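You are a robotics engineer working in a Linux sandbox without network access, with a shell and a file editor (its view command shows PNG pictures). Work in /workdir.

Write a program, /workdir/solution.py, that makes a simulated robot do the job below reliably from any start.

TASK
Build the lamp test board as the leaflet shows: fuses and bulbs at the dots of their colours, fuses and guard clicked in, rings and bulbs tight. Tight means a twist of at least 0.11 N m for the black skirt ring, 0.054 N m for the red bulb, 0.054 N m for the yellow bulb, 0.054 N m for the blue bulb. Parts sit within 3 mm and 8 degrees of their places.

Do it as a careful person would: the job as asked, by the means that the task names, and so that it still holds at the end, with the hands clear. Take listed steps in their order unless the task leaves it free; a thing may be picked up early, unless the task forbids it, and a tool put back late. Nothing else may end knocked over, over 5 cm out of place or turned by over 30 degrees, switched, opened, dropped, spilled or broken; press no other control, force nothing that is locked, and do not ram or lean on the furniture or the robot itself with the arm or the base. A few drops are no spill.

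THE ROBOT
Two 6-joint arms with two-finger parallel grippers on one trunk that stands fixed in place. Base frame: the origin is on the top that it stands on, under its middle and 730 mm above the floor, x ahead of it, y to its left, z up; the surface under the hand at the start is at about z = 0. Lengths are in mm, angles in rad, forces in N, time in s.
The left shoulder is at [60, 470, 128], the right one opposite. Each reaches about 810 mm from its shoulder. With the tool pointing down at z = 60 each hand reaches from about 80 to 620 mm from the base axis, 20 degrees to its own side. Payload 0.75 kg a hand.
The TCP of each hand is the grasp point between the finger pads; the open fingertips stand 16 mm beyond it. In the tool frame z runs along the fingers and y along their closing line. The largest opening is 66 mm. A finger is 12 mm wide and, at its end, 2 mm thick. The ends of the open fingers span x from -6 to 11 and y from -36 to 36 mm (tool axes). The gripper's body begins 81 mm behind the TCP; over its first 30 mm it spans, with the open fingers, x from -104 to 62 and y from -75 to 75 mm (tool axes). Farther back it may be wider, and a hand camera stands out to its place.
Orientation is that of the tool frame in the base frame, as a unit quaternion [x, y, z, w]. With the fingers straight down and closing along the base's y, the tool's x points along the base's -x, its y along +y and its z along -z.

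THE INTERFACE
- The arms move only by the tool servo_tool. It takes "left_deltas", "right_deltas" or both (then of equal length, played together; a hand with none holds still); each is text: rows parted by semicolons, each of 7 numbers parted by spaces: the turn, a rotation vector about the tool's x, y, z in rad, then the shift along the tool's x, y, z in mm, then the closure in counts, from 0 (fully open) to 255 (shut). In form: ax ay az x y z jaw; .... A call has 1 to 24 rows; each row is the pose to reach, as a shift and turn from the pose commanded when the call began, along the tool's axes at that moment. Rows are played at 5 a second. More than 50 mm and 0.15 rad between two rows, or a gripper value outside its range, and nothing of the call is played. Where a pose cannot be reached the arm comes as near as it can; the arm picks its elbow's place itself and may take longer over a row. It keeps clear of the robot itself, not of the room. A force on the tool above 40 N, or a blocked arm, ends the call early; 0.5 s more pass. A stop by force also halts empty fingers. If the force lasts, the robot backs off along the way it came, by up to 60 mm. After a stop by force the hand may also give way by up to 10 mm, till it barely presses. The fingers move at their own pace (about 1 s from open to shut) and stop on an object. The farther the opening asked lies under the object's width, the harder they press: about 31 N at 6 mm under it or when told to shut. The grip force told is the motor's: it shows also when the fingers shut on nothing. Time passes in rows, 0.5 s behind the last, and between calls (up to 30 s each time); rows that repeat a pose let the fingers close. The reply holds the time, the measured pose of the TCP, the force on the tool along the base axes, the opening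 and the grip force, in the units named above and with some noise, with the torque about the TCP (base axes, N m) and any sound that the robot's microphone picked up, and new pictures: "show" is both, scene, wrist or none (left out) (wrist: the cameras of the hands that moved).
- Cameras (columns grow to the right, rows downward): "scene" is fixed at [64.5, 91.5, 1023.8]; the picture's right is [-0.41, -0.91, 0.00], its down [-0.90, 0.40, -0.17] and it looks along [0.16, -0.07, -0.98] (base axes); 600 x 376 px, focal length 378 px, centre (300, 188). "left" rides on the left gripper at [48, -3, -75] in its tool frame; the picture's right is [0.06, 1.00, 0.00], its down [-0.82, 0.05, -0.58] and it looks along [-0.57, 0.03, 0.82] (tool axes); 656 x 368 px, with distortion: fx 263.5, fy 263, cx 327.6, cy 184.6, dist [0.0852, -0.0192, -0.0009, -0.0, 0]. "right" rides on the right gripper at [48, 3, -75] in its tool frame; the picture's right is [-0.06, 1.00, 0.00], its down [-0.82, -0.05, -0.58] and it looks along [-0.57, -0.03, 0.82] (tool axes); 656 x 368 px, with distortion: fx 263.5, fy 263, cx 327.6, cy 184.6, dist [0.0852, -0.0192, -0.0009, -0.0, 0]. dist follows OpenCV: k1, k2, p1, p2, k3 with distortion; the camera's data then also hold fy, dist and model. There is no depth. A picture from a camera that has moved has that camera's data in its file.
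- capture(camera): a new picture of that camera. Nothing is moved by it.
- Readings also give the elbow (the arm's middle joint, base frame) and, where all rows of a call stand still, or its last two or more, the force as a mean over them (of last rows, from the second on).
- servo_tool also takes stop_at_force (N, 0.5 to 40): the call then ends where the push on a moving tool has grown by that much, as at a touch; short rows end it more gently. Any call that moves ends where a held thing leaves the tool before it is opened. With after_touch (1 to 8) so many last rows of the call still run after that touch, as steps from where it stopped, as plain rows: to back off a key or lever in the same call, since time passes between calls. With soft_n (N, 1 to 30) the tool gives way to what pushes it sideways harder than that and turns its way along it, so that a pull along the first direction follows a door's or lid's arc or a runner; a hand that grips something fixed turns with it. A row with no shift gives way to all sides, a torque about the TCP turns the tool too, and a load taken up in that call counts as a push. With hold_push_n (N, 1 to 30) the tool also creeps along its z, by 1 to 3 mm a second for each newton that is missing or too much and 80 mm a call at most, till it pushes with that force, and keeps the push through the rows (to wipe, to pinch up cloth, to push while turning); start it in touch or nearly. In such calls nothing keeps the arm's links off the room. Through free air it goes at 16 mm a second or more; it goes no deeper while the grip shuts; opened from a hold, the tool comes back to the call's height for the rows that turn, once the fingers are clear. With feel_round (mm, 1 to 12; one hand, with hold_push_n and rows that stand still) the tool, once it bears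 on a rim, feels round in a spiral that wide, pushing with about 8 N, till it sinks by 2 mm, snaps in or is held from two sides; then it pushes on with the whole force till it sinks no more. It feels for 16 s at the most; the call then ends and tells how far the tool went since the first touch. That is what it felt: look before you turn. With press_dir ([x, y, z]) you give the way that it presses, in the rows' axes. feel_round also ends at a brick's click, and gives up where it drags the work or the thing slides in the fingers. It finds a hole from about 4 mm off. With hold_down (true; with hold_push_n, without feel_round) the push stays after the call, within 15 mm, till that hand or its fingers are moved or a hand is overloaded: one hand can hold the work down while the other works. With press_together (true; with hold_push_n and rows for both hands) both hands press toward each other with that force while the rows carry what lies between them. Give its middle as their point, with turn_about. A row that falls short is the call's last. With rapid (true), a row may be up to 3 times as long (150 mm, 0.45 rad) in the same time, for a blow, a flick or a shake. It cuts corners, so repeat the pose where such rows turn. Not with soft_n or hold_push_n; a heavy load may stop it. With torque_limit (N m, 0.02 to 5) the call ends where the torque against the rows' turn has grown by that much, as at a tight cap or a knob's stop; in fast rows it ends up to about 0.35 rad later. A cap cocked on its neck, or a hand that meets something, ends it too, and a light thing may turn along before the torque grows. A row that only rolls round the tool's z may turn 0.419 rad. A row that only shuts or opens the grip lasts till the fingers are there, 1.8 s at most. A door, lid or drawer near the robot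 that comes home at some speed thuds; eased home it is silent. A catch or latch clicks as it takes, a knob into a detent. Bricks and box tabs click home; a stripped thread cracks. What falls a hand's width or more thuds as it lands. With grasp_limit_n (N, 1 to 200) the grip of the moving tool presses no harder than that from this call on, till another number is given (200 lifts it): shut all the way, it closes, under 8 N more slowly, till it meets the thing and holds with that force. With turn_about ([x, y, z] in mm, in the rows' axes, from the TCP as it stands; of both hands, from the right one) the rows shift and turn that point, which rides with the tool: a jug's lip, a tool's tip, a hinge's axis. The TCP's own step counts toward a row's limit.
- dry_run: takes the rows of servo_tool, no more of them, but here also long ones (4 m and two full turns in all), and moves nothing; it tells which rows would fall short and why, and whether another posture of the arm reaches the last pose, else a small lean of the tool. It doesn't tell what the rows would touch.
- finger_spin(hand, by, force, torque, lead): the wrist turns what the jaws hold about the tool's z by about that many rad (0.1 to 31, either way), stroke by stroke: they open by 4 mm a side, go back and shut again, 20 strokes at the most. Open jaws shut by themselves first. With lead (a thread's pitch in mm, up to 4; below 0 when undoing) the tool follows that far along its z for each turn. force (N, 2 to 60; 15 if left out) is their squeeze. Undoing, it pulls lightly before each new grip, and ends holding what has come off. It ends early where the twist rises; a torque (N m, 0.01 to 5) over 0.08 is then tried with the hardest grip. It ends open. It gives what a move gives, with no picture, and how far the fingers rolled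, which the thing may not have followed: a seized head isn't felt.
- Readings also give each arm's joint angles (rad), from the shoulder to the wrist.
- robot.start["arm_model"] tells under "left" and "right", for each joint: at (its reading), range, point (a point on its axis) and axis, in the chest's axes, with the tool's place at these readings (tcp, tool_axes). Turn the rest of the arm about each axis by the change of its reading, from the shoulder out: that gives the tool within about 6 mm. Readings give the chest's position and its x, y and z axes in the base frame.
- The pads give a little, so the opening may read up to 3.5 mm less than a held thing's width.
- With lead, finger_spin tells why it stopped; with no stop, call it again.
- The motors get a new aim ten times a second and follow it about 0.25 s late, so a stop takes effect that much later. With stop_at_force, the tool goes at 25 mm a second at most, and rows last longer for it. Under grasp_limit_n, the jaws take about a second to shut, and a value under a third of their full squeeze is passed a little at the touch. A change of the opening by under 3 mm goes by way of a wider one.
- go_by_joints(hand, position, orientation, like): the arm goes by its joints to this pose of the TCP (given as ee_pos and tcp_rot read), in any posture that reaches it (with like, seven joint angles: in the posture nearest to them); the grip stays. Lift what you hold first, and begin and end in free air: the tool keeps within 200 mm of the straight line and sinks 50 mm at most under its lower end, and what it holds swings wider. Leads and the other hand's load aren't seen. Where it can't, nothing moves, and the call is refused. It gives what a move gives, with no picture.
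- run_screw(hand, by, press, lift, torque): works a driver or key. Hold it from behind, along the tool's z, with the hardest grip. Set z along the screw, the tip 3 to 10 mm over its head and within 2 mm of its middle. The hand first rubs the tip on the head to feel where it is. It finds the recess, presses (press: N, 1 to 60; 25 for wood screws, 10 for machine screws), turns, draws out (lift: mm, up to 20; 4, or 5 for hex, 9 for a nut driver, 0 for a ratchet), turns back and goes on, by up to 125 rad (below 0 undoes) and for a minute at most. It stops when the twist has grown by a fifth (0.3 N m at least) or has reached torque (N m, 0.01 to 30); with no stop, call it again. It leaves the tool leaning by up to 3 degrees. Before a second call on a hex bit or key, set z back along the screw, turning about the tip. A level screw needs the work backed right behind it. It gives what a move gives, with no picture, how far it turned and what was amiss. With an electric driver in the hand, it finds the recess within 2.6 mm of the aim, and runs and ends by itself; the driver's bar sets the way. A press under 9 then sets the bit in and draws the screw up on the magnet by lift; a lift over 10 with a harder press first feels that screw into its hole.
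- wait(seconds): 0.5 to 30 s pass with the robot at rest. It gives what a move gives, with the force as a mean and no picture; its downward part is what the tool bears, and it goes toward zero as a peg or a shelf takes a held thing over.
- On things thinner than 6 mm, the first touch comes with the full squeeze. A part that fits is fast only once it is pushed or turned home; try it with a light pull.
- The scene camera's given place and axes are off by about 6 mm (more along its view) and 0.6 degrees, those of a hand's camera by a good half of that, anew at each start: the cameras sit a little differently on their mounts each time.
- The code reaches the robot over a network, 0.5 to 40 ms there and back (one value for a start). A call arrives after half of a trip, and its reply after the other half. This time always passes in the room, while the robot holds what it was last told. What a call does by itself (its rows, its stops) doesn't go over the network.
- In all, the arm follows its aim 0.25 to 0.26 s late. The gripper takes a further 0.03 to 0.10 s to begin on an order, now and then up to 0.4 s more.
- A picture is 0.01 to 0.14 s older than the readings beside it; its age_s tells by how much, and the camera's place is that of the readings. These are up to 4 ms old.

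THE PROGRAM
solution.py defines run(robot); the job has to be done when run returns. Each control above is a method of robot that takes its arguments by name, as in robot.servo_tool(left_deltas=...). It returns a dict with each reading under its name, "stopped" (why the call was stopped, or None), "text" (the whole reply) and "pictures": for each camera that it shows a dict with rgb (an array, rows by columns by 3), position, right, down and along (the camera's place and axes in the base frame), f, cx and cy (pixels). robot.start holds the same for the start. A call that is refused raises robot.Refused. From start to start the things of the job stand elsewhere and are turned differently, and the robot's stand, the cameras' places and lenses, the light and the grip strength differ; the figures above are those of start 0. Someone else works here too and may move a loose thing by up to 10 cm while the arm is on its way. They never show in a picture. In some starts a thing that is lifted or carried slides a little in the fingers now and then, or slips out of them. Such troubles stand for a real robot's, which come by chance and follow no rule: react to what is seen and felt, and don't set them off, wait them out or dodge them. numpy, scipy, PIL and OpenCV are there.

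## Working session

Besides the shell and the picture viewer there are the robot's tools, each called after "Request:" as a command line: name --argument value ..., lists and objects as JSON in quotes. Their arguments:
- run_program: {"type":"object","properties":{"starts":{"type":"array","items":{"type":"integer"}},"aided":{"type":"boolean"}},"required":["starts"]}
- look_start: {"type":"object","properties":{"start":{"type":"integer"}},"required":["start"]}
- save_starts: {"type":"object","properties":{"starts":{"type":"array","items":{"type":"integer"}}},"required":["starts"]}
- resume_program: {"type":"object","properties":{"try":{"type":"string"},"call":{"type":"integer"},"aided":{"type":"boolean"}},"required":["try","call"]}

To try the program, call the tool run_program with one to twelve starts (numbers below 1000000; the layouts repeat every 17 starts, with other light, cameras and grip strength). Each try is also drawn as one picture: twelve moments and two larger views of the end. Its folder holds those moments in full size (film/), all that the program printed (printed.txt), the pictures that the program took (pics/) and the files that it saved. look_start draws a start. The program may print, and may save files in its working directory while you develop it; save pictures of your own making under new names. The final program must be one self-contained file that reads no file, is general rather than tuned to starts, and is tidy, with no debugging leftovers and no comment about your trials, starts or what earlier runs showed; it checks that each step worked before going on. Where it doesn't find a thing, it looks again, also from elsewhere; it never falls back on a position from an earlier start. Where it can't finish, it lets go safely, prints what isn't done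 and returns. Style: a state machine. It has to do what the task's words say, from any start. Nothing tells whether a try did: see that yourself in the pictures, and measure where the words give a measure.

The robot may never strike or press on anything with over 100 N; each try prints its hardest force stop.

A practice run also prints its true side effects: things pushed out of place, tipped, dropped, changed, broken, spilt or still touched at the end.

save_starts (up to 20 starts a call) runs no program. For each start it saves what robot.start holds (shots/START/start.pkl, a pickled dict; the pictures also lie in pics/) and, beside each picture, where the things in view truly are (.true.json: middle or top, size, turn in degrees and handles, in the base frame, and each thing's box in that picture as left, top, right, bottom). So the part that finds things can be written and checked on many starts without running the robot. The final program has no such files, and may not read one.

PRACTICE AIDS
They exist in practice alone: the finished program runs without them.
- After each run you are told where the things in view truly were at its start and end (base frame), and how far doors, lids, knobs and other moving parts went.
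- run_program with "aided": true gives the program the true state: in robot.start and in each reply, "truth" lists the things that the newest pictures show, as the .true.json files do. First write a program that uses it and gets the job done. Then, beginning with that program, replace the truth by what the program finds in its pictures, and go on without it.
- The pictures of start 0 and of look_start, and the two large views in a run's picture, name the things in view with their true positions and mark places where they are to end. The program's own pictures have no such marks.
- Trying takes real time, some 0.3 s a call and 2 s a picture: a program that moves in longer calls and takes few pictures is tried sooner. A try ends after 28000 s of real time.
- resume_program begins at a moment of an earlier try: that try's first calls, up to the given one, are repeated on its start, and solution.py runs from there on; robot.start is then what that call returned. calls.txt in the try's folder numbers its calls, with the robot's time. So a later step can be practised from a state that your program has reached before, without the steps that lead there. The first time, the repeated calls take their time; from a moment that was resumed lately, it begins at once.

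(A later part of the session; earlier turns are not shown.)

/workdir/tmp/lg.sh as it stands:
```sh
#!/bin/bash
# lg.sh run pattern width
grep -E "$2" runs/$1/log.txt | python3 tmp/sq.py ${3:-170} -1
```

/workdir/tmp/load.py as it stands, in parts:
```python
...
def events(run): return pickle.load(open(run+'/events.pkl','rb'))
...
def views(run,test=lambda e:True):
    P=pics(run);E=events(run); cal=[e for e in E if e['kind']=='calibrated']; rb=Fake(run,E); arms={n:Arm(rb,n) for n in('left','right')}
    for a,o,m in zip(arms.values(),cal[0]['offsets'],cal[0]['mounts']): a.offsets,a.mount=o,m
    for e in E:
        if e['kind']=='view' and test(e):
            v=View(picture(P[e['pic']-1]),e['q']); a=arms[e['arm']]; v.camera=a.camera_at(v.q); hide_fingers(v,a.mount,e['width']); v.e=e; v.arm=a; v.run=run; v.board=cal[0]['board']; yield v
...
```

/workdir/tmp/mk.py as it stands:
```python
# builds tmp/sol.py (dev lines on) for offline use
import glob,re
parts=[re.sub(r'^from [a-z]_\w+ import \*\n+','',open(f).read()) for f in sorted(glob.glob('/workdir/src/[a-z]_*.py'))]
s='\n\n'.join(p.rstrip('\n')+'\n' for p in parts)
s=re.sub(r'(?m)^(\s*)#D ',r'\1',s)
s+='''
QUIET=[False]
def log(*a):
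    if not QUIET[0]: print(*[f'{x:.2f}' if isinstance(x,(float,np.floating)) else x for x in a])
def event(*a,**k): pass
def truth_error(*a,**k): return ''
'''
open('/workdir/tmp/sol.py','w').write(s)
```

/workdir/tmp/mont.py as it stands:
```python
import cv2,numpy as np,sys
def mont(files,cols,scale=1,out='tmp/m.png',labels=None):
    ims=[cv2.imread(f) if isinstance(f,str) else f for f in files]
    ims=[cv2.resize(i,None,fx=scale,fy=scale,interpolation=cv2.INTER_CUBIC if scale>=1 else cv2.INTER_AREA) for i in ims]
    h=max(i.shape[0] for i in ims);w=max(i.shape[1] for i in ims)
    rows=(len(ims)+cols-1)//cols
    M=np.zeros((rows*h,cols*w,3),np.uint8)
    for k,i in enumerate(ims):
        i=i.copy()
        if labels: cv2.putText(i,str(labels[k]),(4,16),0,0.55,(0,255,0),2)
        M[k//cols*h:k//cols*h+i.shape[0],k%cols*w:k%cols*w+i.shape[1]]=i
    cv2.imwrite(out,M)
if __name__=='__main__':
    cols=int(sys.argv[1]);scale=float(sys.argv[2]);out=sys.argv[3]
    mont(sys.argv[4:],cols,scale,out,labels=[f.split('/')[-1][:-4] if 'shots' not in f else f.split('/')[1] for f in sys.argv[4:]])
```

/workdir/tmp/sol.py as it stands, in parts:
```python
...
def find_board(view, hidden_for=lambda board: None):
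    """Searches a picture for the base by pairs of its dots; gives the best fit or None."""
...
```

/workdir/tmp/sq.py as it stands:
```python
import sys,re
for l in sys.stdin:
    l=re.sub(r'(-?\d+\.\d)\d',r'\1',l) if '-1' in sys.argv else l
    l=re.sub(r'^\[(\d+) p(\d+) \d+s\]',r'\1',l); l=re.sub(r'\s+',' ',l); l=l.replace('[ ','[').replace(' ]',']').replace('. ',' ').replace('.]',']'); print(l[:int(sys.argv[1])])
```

```bash
cd /workdir && for s in 41 46 42; do tmp/lg.sh 018_start$s 'calibration' 230 | tail -1;  done; tmp/lg.sh 018_start41 'stock' 110; tmp/lg.sh 018_start46 'stock' 110; cat > tmp/x.py <<'E'
from load import *
for r in ('41','46','42'):
    print(r,*[f"{v.arm.name[0]}{'-' if (f:=find_board(v)) is None else round(f.support*10)}" for v in views('runs/018_start'+r,lambda e:e['n']<=[x for x in events('runs/018_start'+r) if x['kind']=='calibrated'][0]['n'])])
E
python3 tmp/x.py
```

```text
49 calibration 13 0.6 1.6 [99.3 225.9 -1.2] [-13.9 1.7 9 32.7 12.1 -42.2 3.9 3.6 -5 -1.7 -4.7 -2.6] [11.1 16 -18.8 -39.6 32.2 -18 0.6 0.1 2.5 7.9 -8.7 5.5] 
57 calibration 22 1.0 2.9 [248.8 87.8 0.8] [-7.3 2 -6.2 18.7 -14.6 7.1 -5 0.3 -1.8 1.1 0.7 1.4] [-5.6 -2.1 -2.1 11.1 -15.8 -16.1 2.2 1.4 -0.5 -3.2 5 -0.4] 
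58 calibration 20 0.9 3.7 [255.5 -129.5 -1.5] [11.1 2.8 7.1 -29 -12.4 -0.7 0.8 1.9 -4.3 -1.4 4.6 1.6] [19.4 9.2 -1.9 -44.4 -8.9 30 -2.4 0.9 -1.6 -1.7 4.7 1.7] 
49 -- take_stock 
49 stock blue bulb 0.8(3,4,-6;0) 0.5(none at [272 197 16]) 0.2(none at [290 224 3]) 
49 stock yellow bulb 0.7(-3,-1,-1;0) 0.4(none at [379 -28 14]) 0.2(none at [455 58 15]) 
49 stock red bulb 0.8(-2,-2,-6;0) 0.5(none at [328 55 13]) 0.3(none at [404 59 14]) 
49 stock black ring 0.8(-1,-1,0;0) 0.8(-1,0,-0;0) 0.8(-1,-1,-1;0) 
49 stock brass shell 0.7(-1,1,-0;-2) 0.7(-1,-1,0;0) 0.7(-1,-0,-1;1) 0.6(none at [588 -139 -1]) 0.4(none at [34
49 stock cream foot 0.8(-4,-2,1;-0) 0.8(-4,0,1;0) 0.8(-3,-2,0;-1) 
49 stock blue fuse 0.7(-2,-0,2;-3) 0.5(none at [615 -532 9]) 0.5(none at [588 -199 10]) 
49 stock yellow fuse 0.7(-4,1,-1;0) 0.5(none at [599 -139 11]) 
49 stock red fuse 0.7(-2,3,-2;-2) 0.5(none at [373 -763 8]) 0.5(none at [610 -81 9]) 
49 stock clear guard 0.8(none at [429 -110 0]) 0.5(none at [256 638 0]) 
57 -- take_stock 
57 stock blue bulb 0.8(6,-1,1;0) 0.5(none at [516 256 15]) 0.3(none at [522 274 15]) 
57 stock yellow bulb 0.8(6,-1,2;0) 0.4(none at [505 30 16]) 
57 stock red bulb 0.7(6,-1,0;0) 0.5(none at [521 186 14]) 0.3(none at [544 130 20]) 
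57 stock black ring 0.8(5,-1,-0;0) 0.8(5,-0,-0;0) 0.8(7,0,-1;0) 0.5(none at [697 -583 0]) 
57 stock brass shell 0.7(7,1,-1;0) 0.7(6,-1,-1;-66) 0.7(5,-0,0;-0) 0.4(none at [466 209 -1]) 0.4(none at [470 
57 stock cream foot 0.8(5,-2,0;0) 0.8(3,-2,2;2) 0.8(5,-2,2;-0) 0.2(none at [-62 79 -0]) 
57 stock blue fuse 0.7(6,-1,1;-3) 0.5(none at [607 -112 9]) 0.5(none at [623 -467 13]) 
57 stock yellow fuse 0.7(8,1,-3;13) 0.4(none at [608 -54 9]) 0.4(none at [604 -102 13]) 
57 stock red fuse 0.6(13,-10,-4;-4) 0.6(none at [379 -715 10]) 0.5(none at [406 -394 13]) 
57 stock clear guard 0.8(6,-1,-0;0) 0.4(none at [635 228 -1]) 
64 stock red fuse 0.5(none at [607 21 9]) 0.5(none at [799 172 12]) 
66 stock red fuse 
69 stock red fuse 0.5(none at [427 -397 9]) 0.5(none at [401 -397 9]) 0.5(none at [428 -376 16]) 
72 stock red fuse 
74 stock red fuse 
76 stock red fuse 
78 stock red fuse 
80 stock red fuse 
82 stock red fuse 
84 stock red fuse 0.5(none at [595 -50 10]) 0.5(none at [613 -62 9]) 
86 stock red fuse 
89 stock red fuse 
91 stock red fuse 
93 stock red fuse 0.5(none at [630 69 14]) 
96 stock red fuse 0.5(none at [631 -459 9]) 0.5(none at [430 -378 10]) 0.5(none at [402 -383 11]) 
98 stock red fuse 0.5(none at [605 9 11]) 0.5(none at [407 -395 13]) 
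100 stock red fuse 
102 stock red fuse 
104 stock red fuse 0.6(none at [411 -375 12]) 0.5(none at [433 -376 9]) 
41 l- l- l- l9 l9 r- r- r- r- r- r10 r9 r10 l9 l10 l10 l10 l10 l10 l10 l10
46 l- l10 l10 l10 l- r- r8 r10 r10 r- r10 r10 r10 r9 r10 r9 r9 r10 l9 l9 l10 l9 l10 l10 l9 l9
42 l- l- l10 l10 l- r- r- r10 r10 r- r10 r9 r9 r9 r9 r10 r9 r10 l10 l10 l10 l10 l10 l9 l9 l9
```

```bash
cd /workdir; ls; wc -l src/*.py
```

```text
build.py
dev
pics
runs
shots
solution.py
src
start0
tmp
   93 src/a_geom.py
  326 src/b_view.py
  299 src/c_arm.py
   46 src/d_fingers.py
   98 src/e_board.py
   93 src/f_room.py
  301 src/g_parts.py
  209 src/h_station.py
  131 src/i_plan.py
  466 src/j_job.py
 2062 total
```

```bash
cd /workdir; cat src/j_job.py
```

```text
from i_plan import *

# ---------------------------------------------------------------- the job

NUDGES = ((0, 0), (0, 0), (0, 0), (1, 0), (-1, 0), (0, 1), (0, -1))  # mm, for the tries at putting a part in
MOST_TRIES, MOST_TROUBLES = 16, 40


class Seat:
    """The place of one part on the base."""

    def __init__(self, kind, x, y, name):
        self.kind, self.name = kind, name
        self.pose = shift(x, y, kind.seat_height)
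        self.done, self.tries = False, 0


def leaflet():
    """The steps of the leaflet in their order, each as a list of seats."""
    fuses, bulbs = [Fuse(colour) for colour in COLOURS], [Bulb(colour) for colour in COLOURS]
    steps = [[Seat(fuse, (i - 1) * FUSE_STEP, FUSE_Y, fuse.name) for i, fuse in enumerate(fuses)],
             [Seat(Guard(), 0, FUSE_Y, "guard")]]
    for kinds in ([Foot()] * 3, [Shell()] * 3, [Ring()] * 3, bulbs):
        steps.append([Seat(kind, (i - 1) * LAMP_STEP, LAMP_Y, f"{kind.name} at the {COLOURS[i]} dot") for i, kind in enumerate(kinds)])
    return steps


class Job:
    """The state machine. Each state is a method that returns the next one."""

    def __init__(self, robot):
        self.steps = leaflet()
        self.seats = [seat for step in self.steps for seat in step]
        self.station = Station(robot, [Part(seat.kind) for seat in self.seats])
        self.barred, self.doubted, self.troubles = [], [], 0
        self.seat = self.part = self.plan = self.arm = self.sweep = None
        self.grip = None  # the pose of the held part in the tool's axes
        self.goal = None  # where the part is to go, as the last picture showed it
        self.lost_at = None
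        self.drifts, self.snaps, self.tamped = [], 0, False
        self.turned, self.drag, self.stalls = 0.0, 0.0, 0

    def run(self, state=None):
        state = state or self.survey
        while state is not None:
            #D on_state(self, state)
            try:
                state = state()
            except (Trouble, self.station.robot.Refused) as trouble:
                #D log('TROUBLE', trouble)
                self.troubles += 1
                state = self.recover if self.troubles < MOST_TROUBLES and state != self.finish else self.report

    @property
    def kind(self):
        return self.seat.kind

    @property
    def load(self):
        return None if self.grip is None else apply(self.grip, self.kind.corners)

    def holds(self):
        return abs(self.arm.width - self.kind.width + 1) < 3

    def clicked(self):
        return self.arm.snaps > self.snaps

    # -------- finding things

    def survey(self):
        station = self.station
        for spots in (SURVEY, SECOND_SURVEY):
            for arm, goal in station.rounds(spots):
                station.survey_from(arm, goal)
            if station.sightings:
                station.study_board()
                #D event('calibrated', offsets=[a.offsets for a in self.station.arms], mounts=[a.mount for a in self.station.arms], board=self.station.board)
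                return self.take_stock
        return self.finish

    def take_stock(self):
        station = self.station
        for seat in sorted(self.seats[::-1], key=lambda seat: isinstance(seat.kind, Guard)):
            station.take_stock(seat.kind, [view for _, view in station.views])
        station.chart()
        return self.choose

    def lookouts(self, place, arms=None):
        """Arms and poses from which to look for a thing: first over its last place, then all round."""
        station = self.station
        near = [] if place is None else [(self.arm, station.viewpoint(self.arm, place, 280, roll)) for roll in (0.0, 2.0, -2.0)]
        return [(arm, goal) for arm, goal in near + station.rounds(SURVEY + SECOND_SURVEY, arms) if goal is not None]

    def search(self):
        station = self.station
        for arm, goal in self.lookouts(self.lost_at):
            arm.jaw = OPEN
            station.take_stock(self.kind, [station.look_from(arm, goal)], self.doubted)
            if self.part.pose is not None:
                station.chart()
                break
        else:
            self.doubted = []
            self.seat.tries += 5
        self.lost_at = None
        return self.choose

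    def find_base(self):
        station = self.station
        on_board = [apply(inverse(station.board) @ part.pose, part.kind.corners) for part in station.parts if part.seat]
        for arm, goal in self.lookouts(station.board[:3, 3], [self.arm]):
            station.travel(arm, goal, self.load)
            view = station.look(arm)
            held = [] if self.grip is None else [apply(arm.tool, self.load)]
            fit = find_board(view, lambda board: view.hidden_with(held + [apply(board, body) for body in on_board]))
            if fit is not None:
                station.move_board(view.camera @ fit.local)
                return self.check if self.grip is None else self.put_back
        return self.finish

    def see_seat(self, view):
        """The seat's pose as a picture shows it, or None if the base is not where it was."""
        held = [] if self.grip is None else [apply(self.arm.tool, self.load)]
        board = self.station.see_board(view, self.seat.pose[:3, 3], held)
        return None if board is None else board @ self.seat.pose

    def see_held(self, view, above=-np.inf):
        arm, fits = self.arm, []
        for spread, reaches in ((self.kind.held_spread, (12, 4, 2.5)), ([5, 1, 5, 0.02, 0.25, 0.15], (26, 10, 4, 2.5))):
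            fits.append(self.kind.fit(view, arm.tool @ self.grip, np.array(spread), reaches, axes=arm.tool[:3, :3], above=above))
            if fits[0].support > 0.75:
                break
        fit = fits[-1] if fits[-1].support > fits[0].support + 0.08 else fits[0]
        #D log('  held', fit.score, fit.support, fits.index(fit), fit.values[:3], np.degrees(fit.values[3:]), 'handle', apply(inverse(arm.tool) @ fit.pose, self.kind.handle))
        if fit.support > 0.6:
            self.grip = inverse(arm.tool) @ fit.pose

    # -------- taking a part to its seat

    def choose(self):
        station = self.station
        seats = next((step for step in ([seat for seat in step if not seat.done] for step in self.steps) if step), None)
        if seats is None:
            return self.finish
        options = []
        for kind in dict.fromkeys(seat.kind for seat in seats):
            like_seats = sorted((seat for seat in seats if seat.kind is kind), key=lambda seat: (station.board @ seat.pose)[1, 3])
            parts = sorted((part for part in station.parts if part.kind is kind and part.seat is None),
                           key=lambda part: 0.0 if part.pose is None else part.pose[1, 3])
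            options += [(Plan() if part.pose is None else Planner(station, part, station.board @ seat.pose, self.barred).plan(),
                         seat, part) for seat, part in zip(like_seats, parts)]
        self.plan, self.seat, self.part = min(options, key=lambda option: option[0].cost)
        self.seat.tries += 1
        if self.seat.tries > MOST_TRIES:
            return self.finish
        if self.plan.arm is None:
            self.part.pose, self.barred = None, []
            return self.search
        self.arm = self.plan.arm
        #D log('PLAN', self.seat.name, self.plan.cost, self.arm.name, self.plan.final, lp(self.plan.source), lp(self.plan.target), lp(self.plan.grip))
        return self.approach

    def rise_over(self, T, tool):
        """How far the tool must rise for its fingers to hover over the part in this pose."""
        return apply(T, self.kind.corners)[:, 2].max() + FINGER_END + HOVER - tool[2, 3]

    def approach(self):
        station, arm, kind, plan = self.station, self.arm, self.kind, self.plan
        station.make_way_for(arm)
        for T in (plan.target, plan.source):
            tool = T @ inverse(plan.grip)
            if not arm.can_take([arm.solve(raised(tool, height)) for height in (50, 25, -4)]).all():
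                self.barred.append((arm, tool))
                self.seat.tries -= 0.75
                return self.choose
        arm.jaw = opening_for(kind)
        station.travel(arm, raised(tool, self.rise_over(plan.source, tool)))
        view = station.look(arm)
        fit = kind.refit(view, plan.source, view.hidden)
        #D log('  seen', fit.score, fit.share, lp(inverse(plan.source) @ fit.pose), truth_error(kind, fit.pose))
        if fit.score < 0.7 - 0.01 * self.seat.tries:
            self.lost_at, self.part.pose = self.part.middle, None
            self.doubted.append(self.lost_at)
            return self.search
        self.part.pose = fit.pose
        step = pose_step(inverse(plan.source) @ fit.pose)
        if length(step[:3]) > 10 or length(step[3:]) > 0.3:
            return self.choose
        plan.source = fit.pose
        return self.grasp

    def grasp(self):
        arm = self.arm
        tool = self.part.pose @ inverse(self.plan.grip)
        arm.line_up(tool, 3.0, 1.0)
        arm.sink(tool)
        arm.rest()
        grip = inverse(arm.tool) @ self.part.pose
        #D state(arm, 'grasp', tool)
        arm.set_jaw(0)
        #D state(arm, 'closed', tool)
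        if not self.holds():
            self.part.wedged = arm.width > self.kind.width and bool(self.kind.end_grips())
            self.barred.append((arm, tool))
            raise Trouble(f"the fingers missed the {self.kind.name}")
        self.grip, self.part.pose, self.part.wedged = grip, None, False
        self.drifts, self.snaps, self.tamped, self.turned = [], arm.snaps, False, 0.0
        arm.move(raised(arm.tool, max(42 - apply(arm.tool, self.load)[:, 2].min(), 25)), 20.0)
        return self.carry

    def carry(self):
        self.goal = self.plan.target
        self.station.travel(self.arm, raised(self.goal @ inverse(self.grip), self.kind.entry + HOVER), self.load)
        return self.aim

    def put_back(self):
        self.plan.target, self.plan.final, self.drifts = self.plan.source, False, []
        return self.carry

    def aim(self):
        station = self.station
        view = station.look(self.arm)
        if not self.holds():
            raise Trouble(f"the {self.kind.name} has left the fingers")
        self.see_held(view)
        if self.plan.final:
            turn_in_seat = inverse(station.board @ self.seat.pose) @ self.plan.target
            seat = self.see_seat(view)
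            if seat is None:
                return self.find_base
            self.goal, self.plan.target = seat @ turn_in_seat, station.board @ self.seat.pose @ turn_in_seat
        return self.insert

    def insert(self):
        arm, kind = self.arm, self.kind
        nudge = np.r_[NUDGES[len(self.drifts)], 0] * (not kind.clicks) - sum(self.drifts) / (len(self.drifts) + 1)
        gate = shift(*nudge) @ raised(self.goal @ inverse(self.grip), kind.entry)
        arm.line_up(gate, 5.0, 0.6 if self.plan.final else 1.5)
        #D state(arm, 'lined', self.goal @ inverse(self.grip), arm.aside(gate))
        arm.sink(gate, kind.entry + 3)
        #D state(arm, 'sunk', self.goal @ inverse(self.grip))
        if not self.plan.final:
            return self.release
        miss = pose_step(inverse(self.goal) @ arm.tool @ self.grip)
        if kind.clicks:
            if self.clicked() or miss[2] < 8 and abs(miss[0]) < kind.end_play:
                return self.press
        else:
            if miss[2] < 3 and (miss[2] > 1.5 or length(miss[:2]) > 1.5):
                self.see_held(self.station.look(arm), kind.sunk)
                miss = pose_step(inverse(self.goal) @ arm.tool @ self.grip)
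                #D log('  again', miss[:3], np.degrees(miss[3:]), truth_on_board(self.seat))
            if miss[2] < 3 and length(miss[3:5]) < 0.09:
                return self.release
        self.drifts.append((arm.tool[:3, 3] - gate[:3, 3]) * [1, 1, 0])
        arm.rest()
        arm.move(raised(gate, HOVER), 20.0)
        return self.aim if len(self.drifts) < len(NUDGES) else self.put_back

    def press_home(self, forces, lowest):
        """Presses harder and harder, till once more after the click or till the tool is too low."""
        arm = self.arm
        for force in forces:
            heard = self.clicked()
            arm.press(force)
            #D log(f'  press {force}', arm.tool[2, 3] - lowest, arm.force)
            if heard or arm.tool[2, 3] < lowest:
                return

    def press(self):
        self.press_home((12, 17, 22), (self.goal @ inverse(self.grip))[2, 3] - 2)
        return self.release

    def release(self):
        arm, part = self.arm, self.part
        arm.rest()
        part.pose, self.grip = arm.tool @ self.grip, None
        part.seat = self.seat if self.plan.final else None
        arm.set_jaw(opening_for(self.kind))
        arm.move(raised(arm.tool, self.rise_over(part.pose, arm.tool)), 20.0)
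        return self.check if self.plan.final else self.choose

    # -------- checking and fastening

    def views_of_seat(self):
        station, arm = self.station, self.arm
        arm.jaw = OPEN
        place = (station.board @ self.seat.pose)[:3, 3]
        if length(arm.tool[:3, 3] - place) < 130:
            yield station.look(arm)
        for roll in (1.3, -1.3, 0.0):
            goal = station.viewpoint(arm, place, 150, roll)
            if goal is not None:
                yield station.look_from(arm, goal)

    def check(self):
        """Looks whether the part sits, if need be from several sides."""
        kind, part, fits = self.kind, self.part, []
        sunk = kind.thread.advance(self.turned) if kind.thread else 0.0
        for view in self.views_of_seat():
            seat = self.see_seat(view)
            if seat is None:
                continue
            self.goal = seat
            fit = kind.fit(view, raised(seat, -sunk), np.array([1, 1, 4, 0.03, 0.03, 0.1]), (14, 4, 2.5), above=kind.sunk)
            miss = pose_step(inverse(raised(seat, -sunk)) @ fit.pose)
            #D log('RESULT', self.seat.name, fit.score, miss[:3], np.degrees(miss[3:]), truth_on_board(self.seat))
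            if fit.score > 0.55 and length(miss[:2]) < 3 and abs(miss[2]) < 2.8 and length(miss[3:5]) < 0.09:
                part.pose = raised(self.station.board @ self.seat.pose, -sunk)
                if kind.clicks and not self.clicked() and not self.tamped:
                    return self.tamp
                return self.reach_round if kind.thread else self.tick_off
            fits.append(kind.refit(view, fit.pose, view.hidden))
        if not fits:
            return self.find_base
        best = max(fits, key=lambda fit: fit.score)
        if kind.clicks and self.clicked():
            return self.tick_off
        if kind.clicks and not self.tamped and length((best.pose - self.goal)[:2, 3]) < 1.5:
            return self.tamp
        part.seat, part.pose, self.lost_at = None, best.pose if best.score > 0.45 else None, self.goal[:3, 3]
        return self.search if part.pose is None else self.choose

    def tamp(self):
        """Presses a part that has not clicked with the tips of the shut fingers."""
        arm = self.arm
        self.tamped = True
        tool = self.plan.target @ inverse(self.plan.grip)
        top = apply(self.goal, self.kind.corners[:, 2].max() * Z)
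        tool[:3, 3] = top - tool[:3, :3] @ (3.6, 0, FINGER_END)
        arm.jaw = self.kind.width * 0.3
        self.station.travel(arm, raised(tool, HOVER))
        arm.line_up(raised(tool, 5), 5.0, 0.6)
        arm.sink(raised(tool, 5), 7)
        self.press_home((14, 22, 30), tool[2, 3] - 3)
        arm.rest()
        arm.move(raised(tool, HOVER), 20.0)
        return self.check

    def screwing_pose(self):
        kind = self.kind
        return self.sweep.tool_at(apply(self.goal, kind.handle) + (kind.depth - kind.thread.advance(self.turned)) * Z)

    def reach_round(self):
        """Brings a hand that has room to turn over the part that is to be screwed on."""
        station, sweeps = self.station, []
        for arm in sorted(station.arms, key=lambda arm: length(self.part.middle - arm.chain.shoulder)):
            station.make_way_for(arm)
            sweeps.append(Sweep(station, arm, self.part))
            if sweeps[-1].span > 1:
                break
        self.sweep = max(sweeps, key=lambda sweep: sweep.span)
        #D log('SWEEP', self.sweep.arm.name, self.sweep.first, self.sweep.span)
        if self.sweep.span == 0:
            return self.finish
        self.arm, self.drag, self.stalls = self.sweep.arm, 0.0, 0
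        self.arm.jaw = OPEN
        tool = self.screwing_pose()
        station.travel(self.arm, raised(tool, self.rise_over(self.part.pose, tool)))
        self.goal = self.see_seat(station.look(self.arm))
        return self.find_base if self.goal is None else self.screw

    def take_hold(self, squeeze):
        """Turns the open fingers back to the begin of the stroke and shuts them lightly, with a little push."""
        arm, tool = self.arm, self.screwing_pose()
        upright = pose(arm.tool[:3, :3], np.r_[tool[:2, 3], arm.tool[2, 3]])
        arm.trim(upright, 2.0)
        arm.roll(self.sweep.first * arm.chain.sense, 0.4)
        self.drag = max(self.drag, abs(arm.twist))
        if abs(arm.tool[2, 3] - tool[2, 3]) > 3:
            arm.line_up(tool, 0.0, 1.0)
        arm.trim(pose(tool[:3, :3], np.r_[tool[:2, 3], arm.tool[2, 3]]), 1.0)
        arm.rest()
        arm.set_jaw(self.kind.width + 4)
        arm.set_jaw(0, squeeze)
        if not self.holds():
            raise Trouble(f"the fingers missed the {self.kind.name}")
        arm.play([arm.sinking_aim(0.007)])

    def let_go(self):
        self.arm.set_jaw(OPEN)
        self.arm.rest()
        self.arm.fix_aim()

    def screw(self):
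        """One stroke, which ends early where the twist rises."""
        arm, thread, sense = self.arm, self.kind.thread, self.arm.chain.sense
        self.take_hold(thread.squeeze)
        begin = arm.q[5]
        stalled = arm.roll((self.sweep.first + self.sweep.span) * sense, 0.25, torque_limit=thread.tight * (1.25 + 0.25 * self.stalls))
        self.turned += abs(arm.q[5] - begin)
        stalled = stalled or -arm.twist > self.drag + 0.15
        #D state(arm, 'rolled', self.screwing_pose(), f'turned {self.turned:.2f} tw {arm.twist * 1000:.0f} drag {self.drag * 1000:.0f}')
        self.let_go()
        return self.tighten if stalled or self.turned > thread.angle + 3 * np.pi else self.screw

    def tighten(self):
        """Lets the fingers slip slowly round the part, which leaves it with the twist that the wrist then shows."""
        arm, thread, sense = self.arm, self.kind.thread, self.arm.chain.sense
        self.take_hold(thread.squeeze * (1 + 0.15 * self.stalls))
        arm.roll(arm.aim[5] + min(0.45, self.sweep.span) * sense, 0.05)
        twist = -arm.twist - self.drag
        #D state(arm, 'tightened', self.screwing_pose(), f'turned {self.turned:.2f} tw {arm.twist * 1000:.0f} drag {self.drag * 1000:.0f}')
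        tight = twist > thread.tight + 0.08
        if tight and thread.play:
            arm.roll(arm.q[5] - thread.play / 2 * sense, 0.05)
        self.let_go()
        self.stalls += 1
        if not tight and self.stalls < 6:
            self.turned += 0.45
            return self.screw
        arm.move(raised(arm.tool, self.rise_over(self.part.pose, arm.tool)), 20.0)
        return self.check_tight if tight else self.finish

    def check_tight(self):
        kind = self.kind
        view = self.station.look(self.arm)
        seat = self.see_seat(view)
        if seat is not None:
            home = raised(seat, -kind.thread.advance(np.inf))
            fit = kind.fit(view, home, np.array([1, 1, 4, 0.03, 0.03, 0.1]), (14, 4, 2.5), above=kind.sunk)
            #D log('TIGHT', self.seat.name, f'{self.turned:.2f}', fit.score, lp(inverse(home) @ fit.pose), truth_on_board(self.seat))
            self.part.pose = raised(self.station.board @ self.seat.pose, -kind.thread.advance(np.inf))
        return self.tick_off

    def tick_off(self):
        self.seat.done = True
        self.barred, self.doubted = [], []
        return self.choose

    # -------- trouble and the end

    def recover(self):
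        """After a stop, a miss or a slip: gets the hand clear and goes on from what still holds."""
        arm, part = self.arm, self.part
        if arm is None:
            return self.survey if self.station.board is None else self.choose
        if self.grip is not None and self.holds():
            arm.move(raised(arm.tool, 30), 20.0)
            self.barred.append((arm, self.plan.target @ inverse(self.plan.grip)))
            return self.carry if len(self.barred) % 3 else self.put_back
        dropped = self.grip is not None
        if dropped:
            self.lost_at, self.grip = arm.tool[:3, 3] * [1, 1, 0], None
        arm.set_jaw(OPEN if part.seat and self.kind.thread else opening_for(self.kind))
        arm.move(raised(arm.tool, np.clip(SAFE_HEIGHT + 20 - arm.tool[2, 3], 10, 70)), 20.0)
        if dropped:
            return self.search
        return self.check if part.seat and not self.seat.done else self.choose

    def finish(self):
        if self.grip is not None:
            self.seat.tries = MOST_TRIES
            return self.put_back
        for arm in sorted(self.station.arms, key=lambda arm: arm is not self.arm):
            self.station.park(arm)
        return self.report

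    def report(self):
        undone = [seat.name for seat in self.seats if not seat.done]
        print("Not done: " + ", ".join(undone) if undone else "The lamp test board is built.")
        return None


def run(robot):
    Job(robot).run()
```

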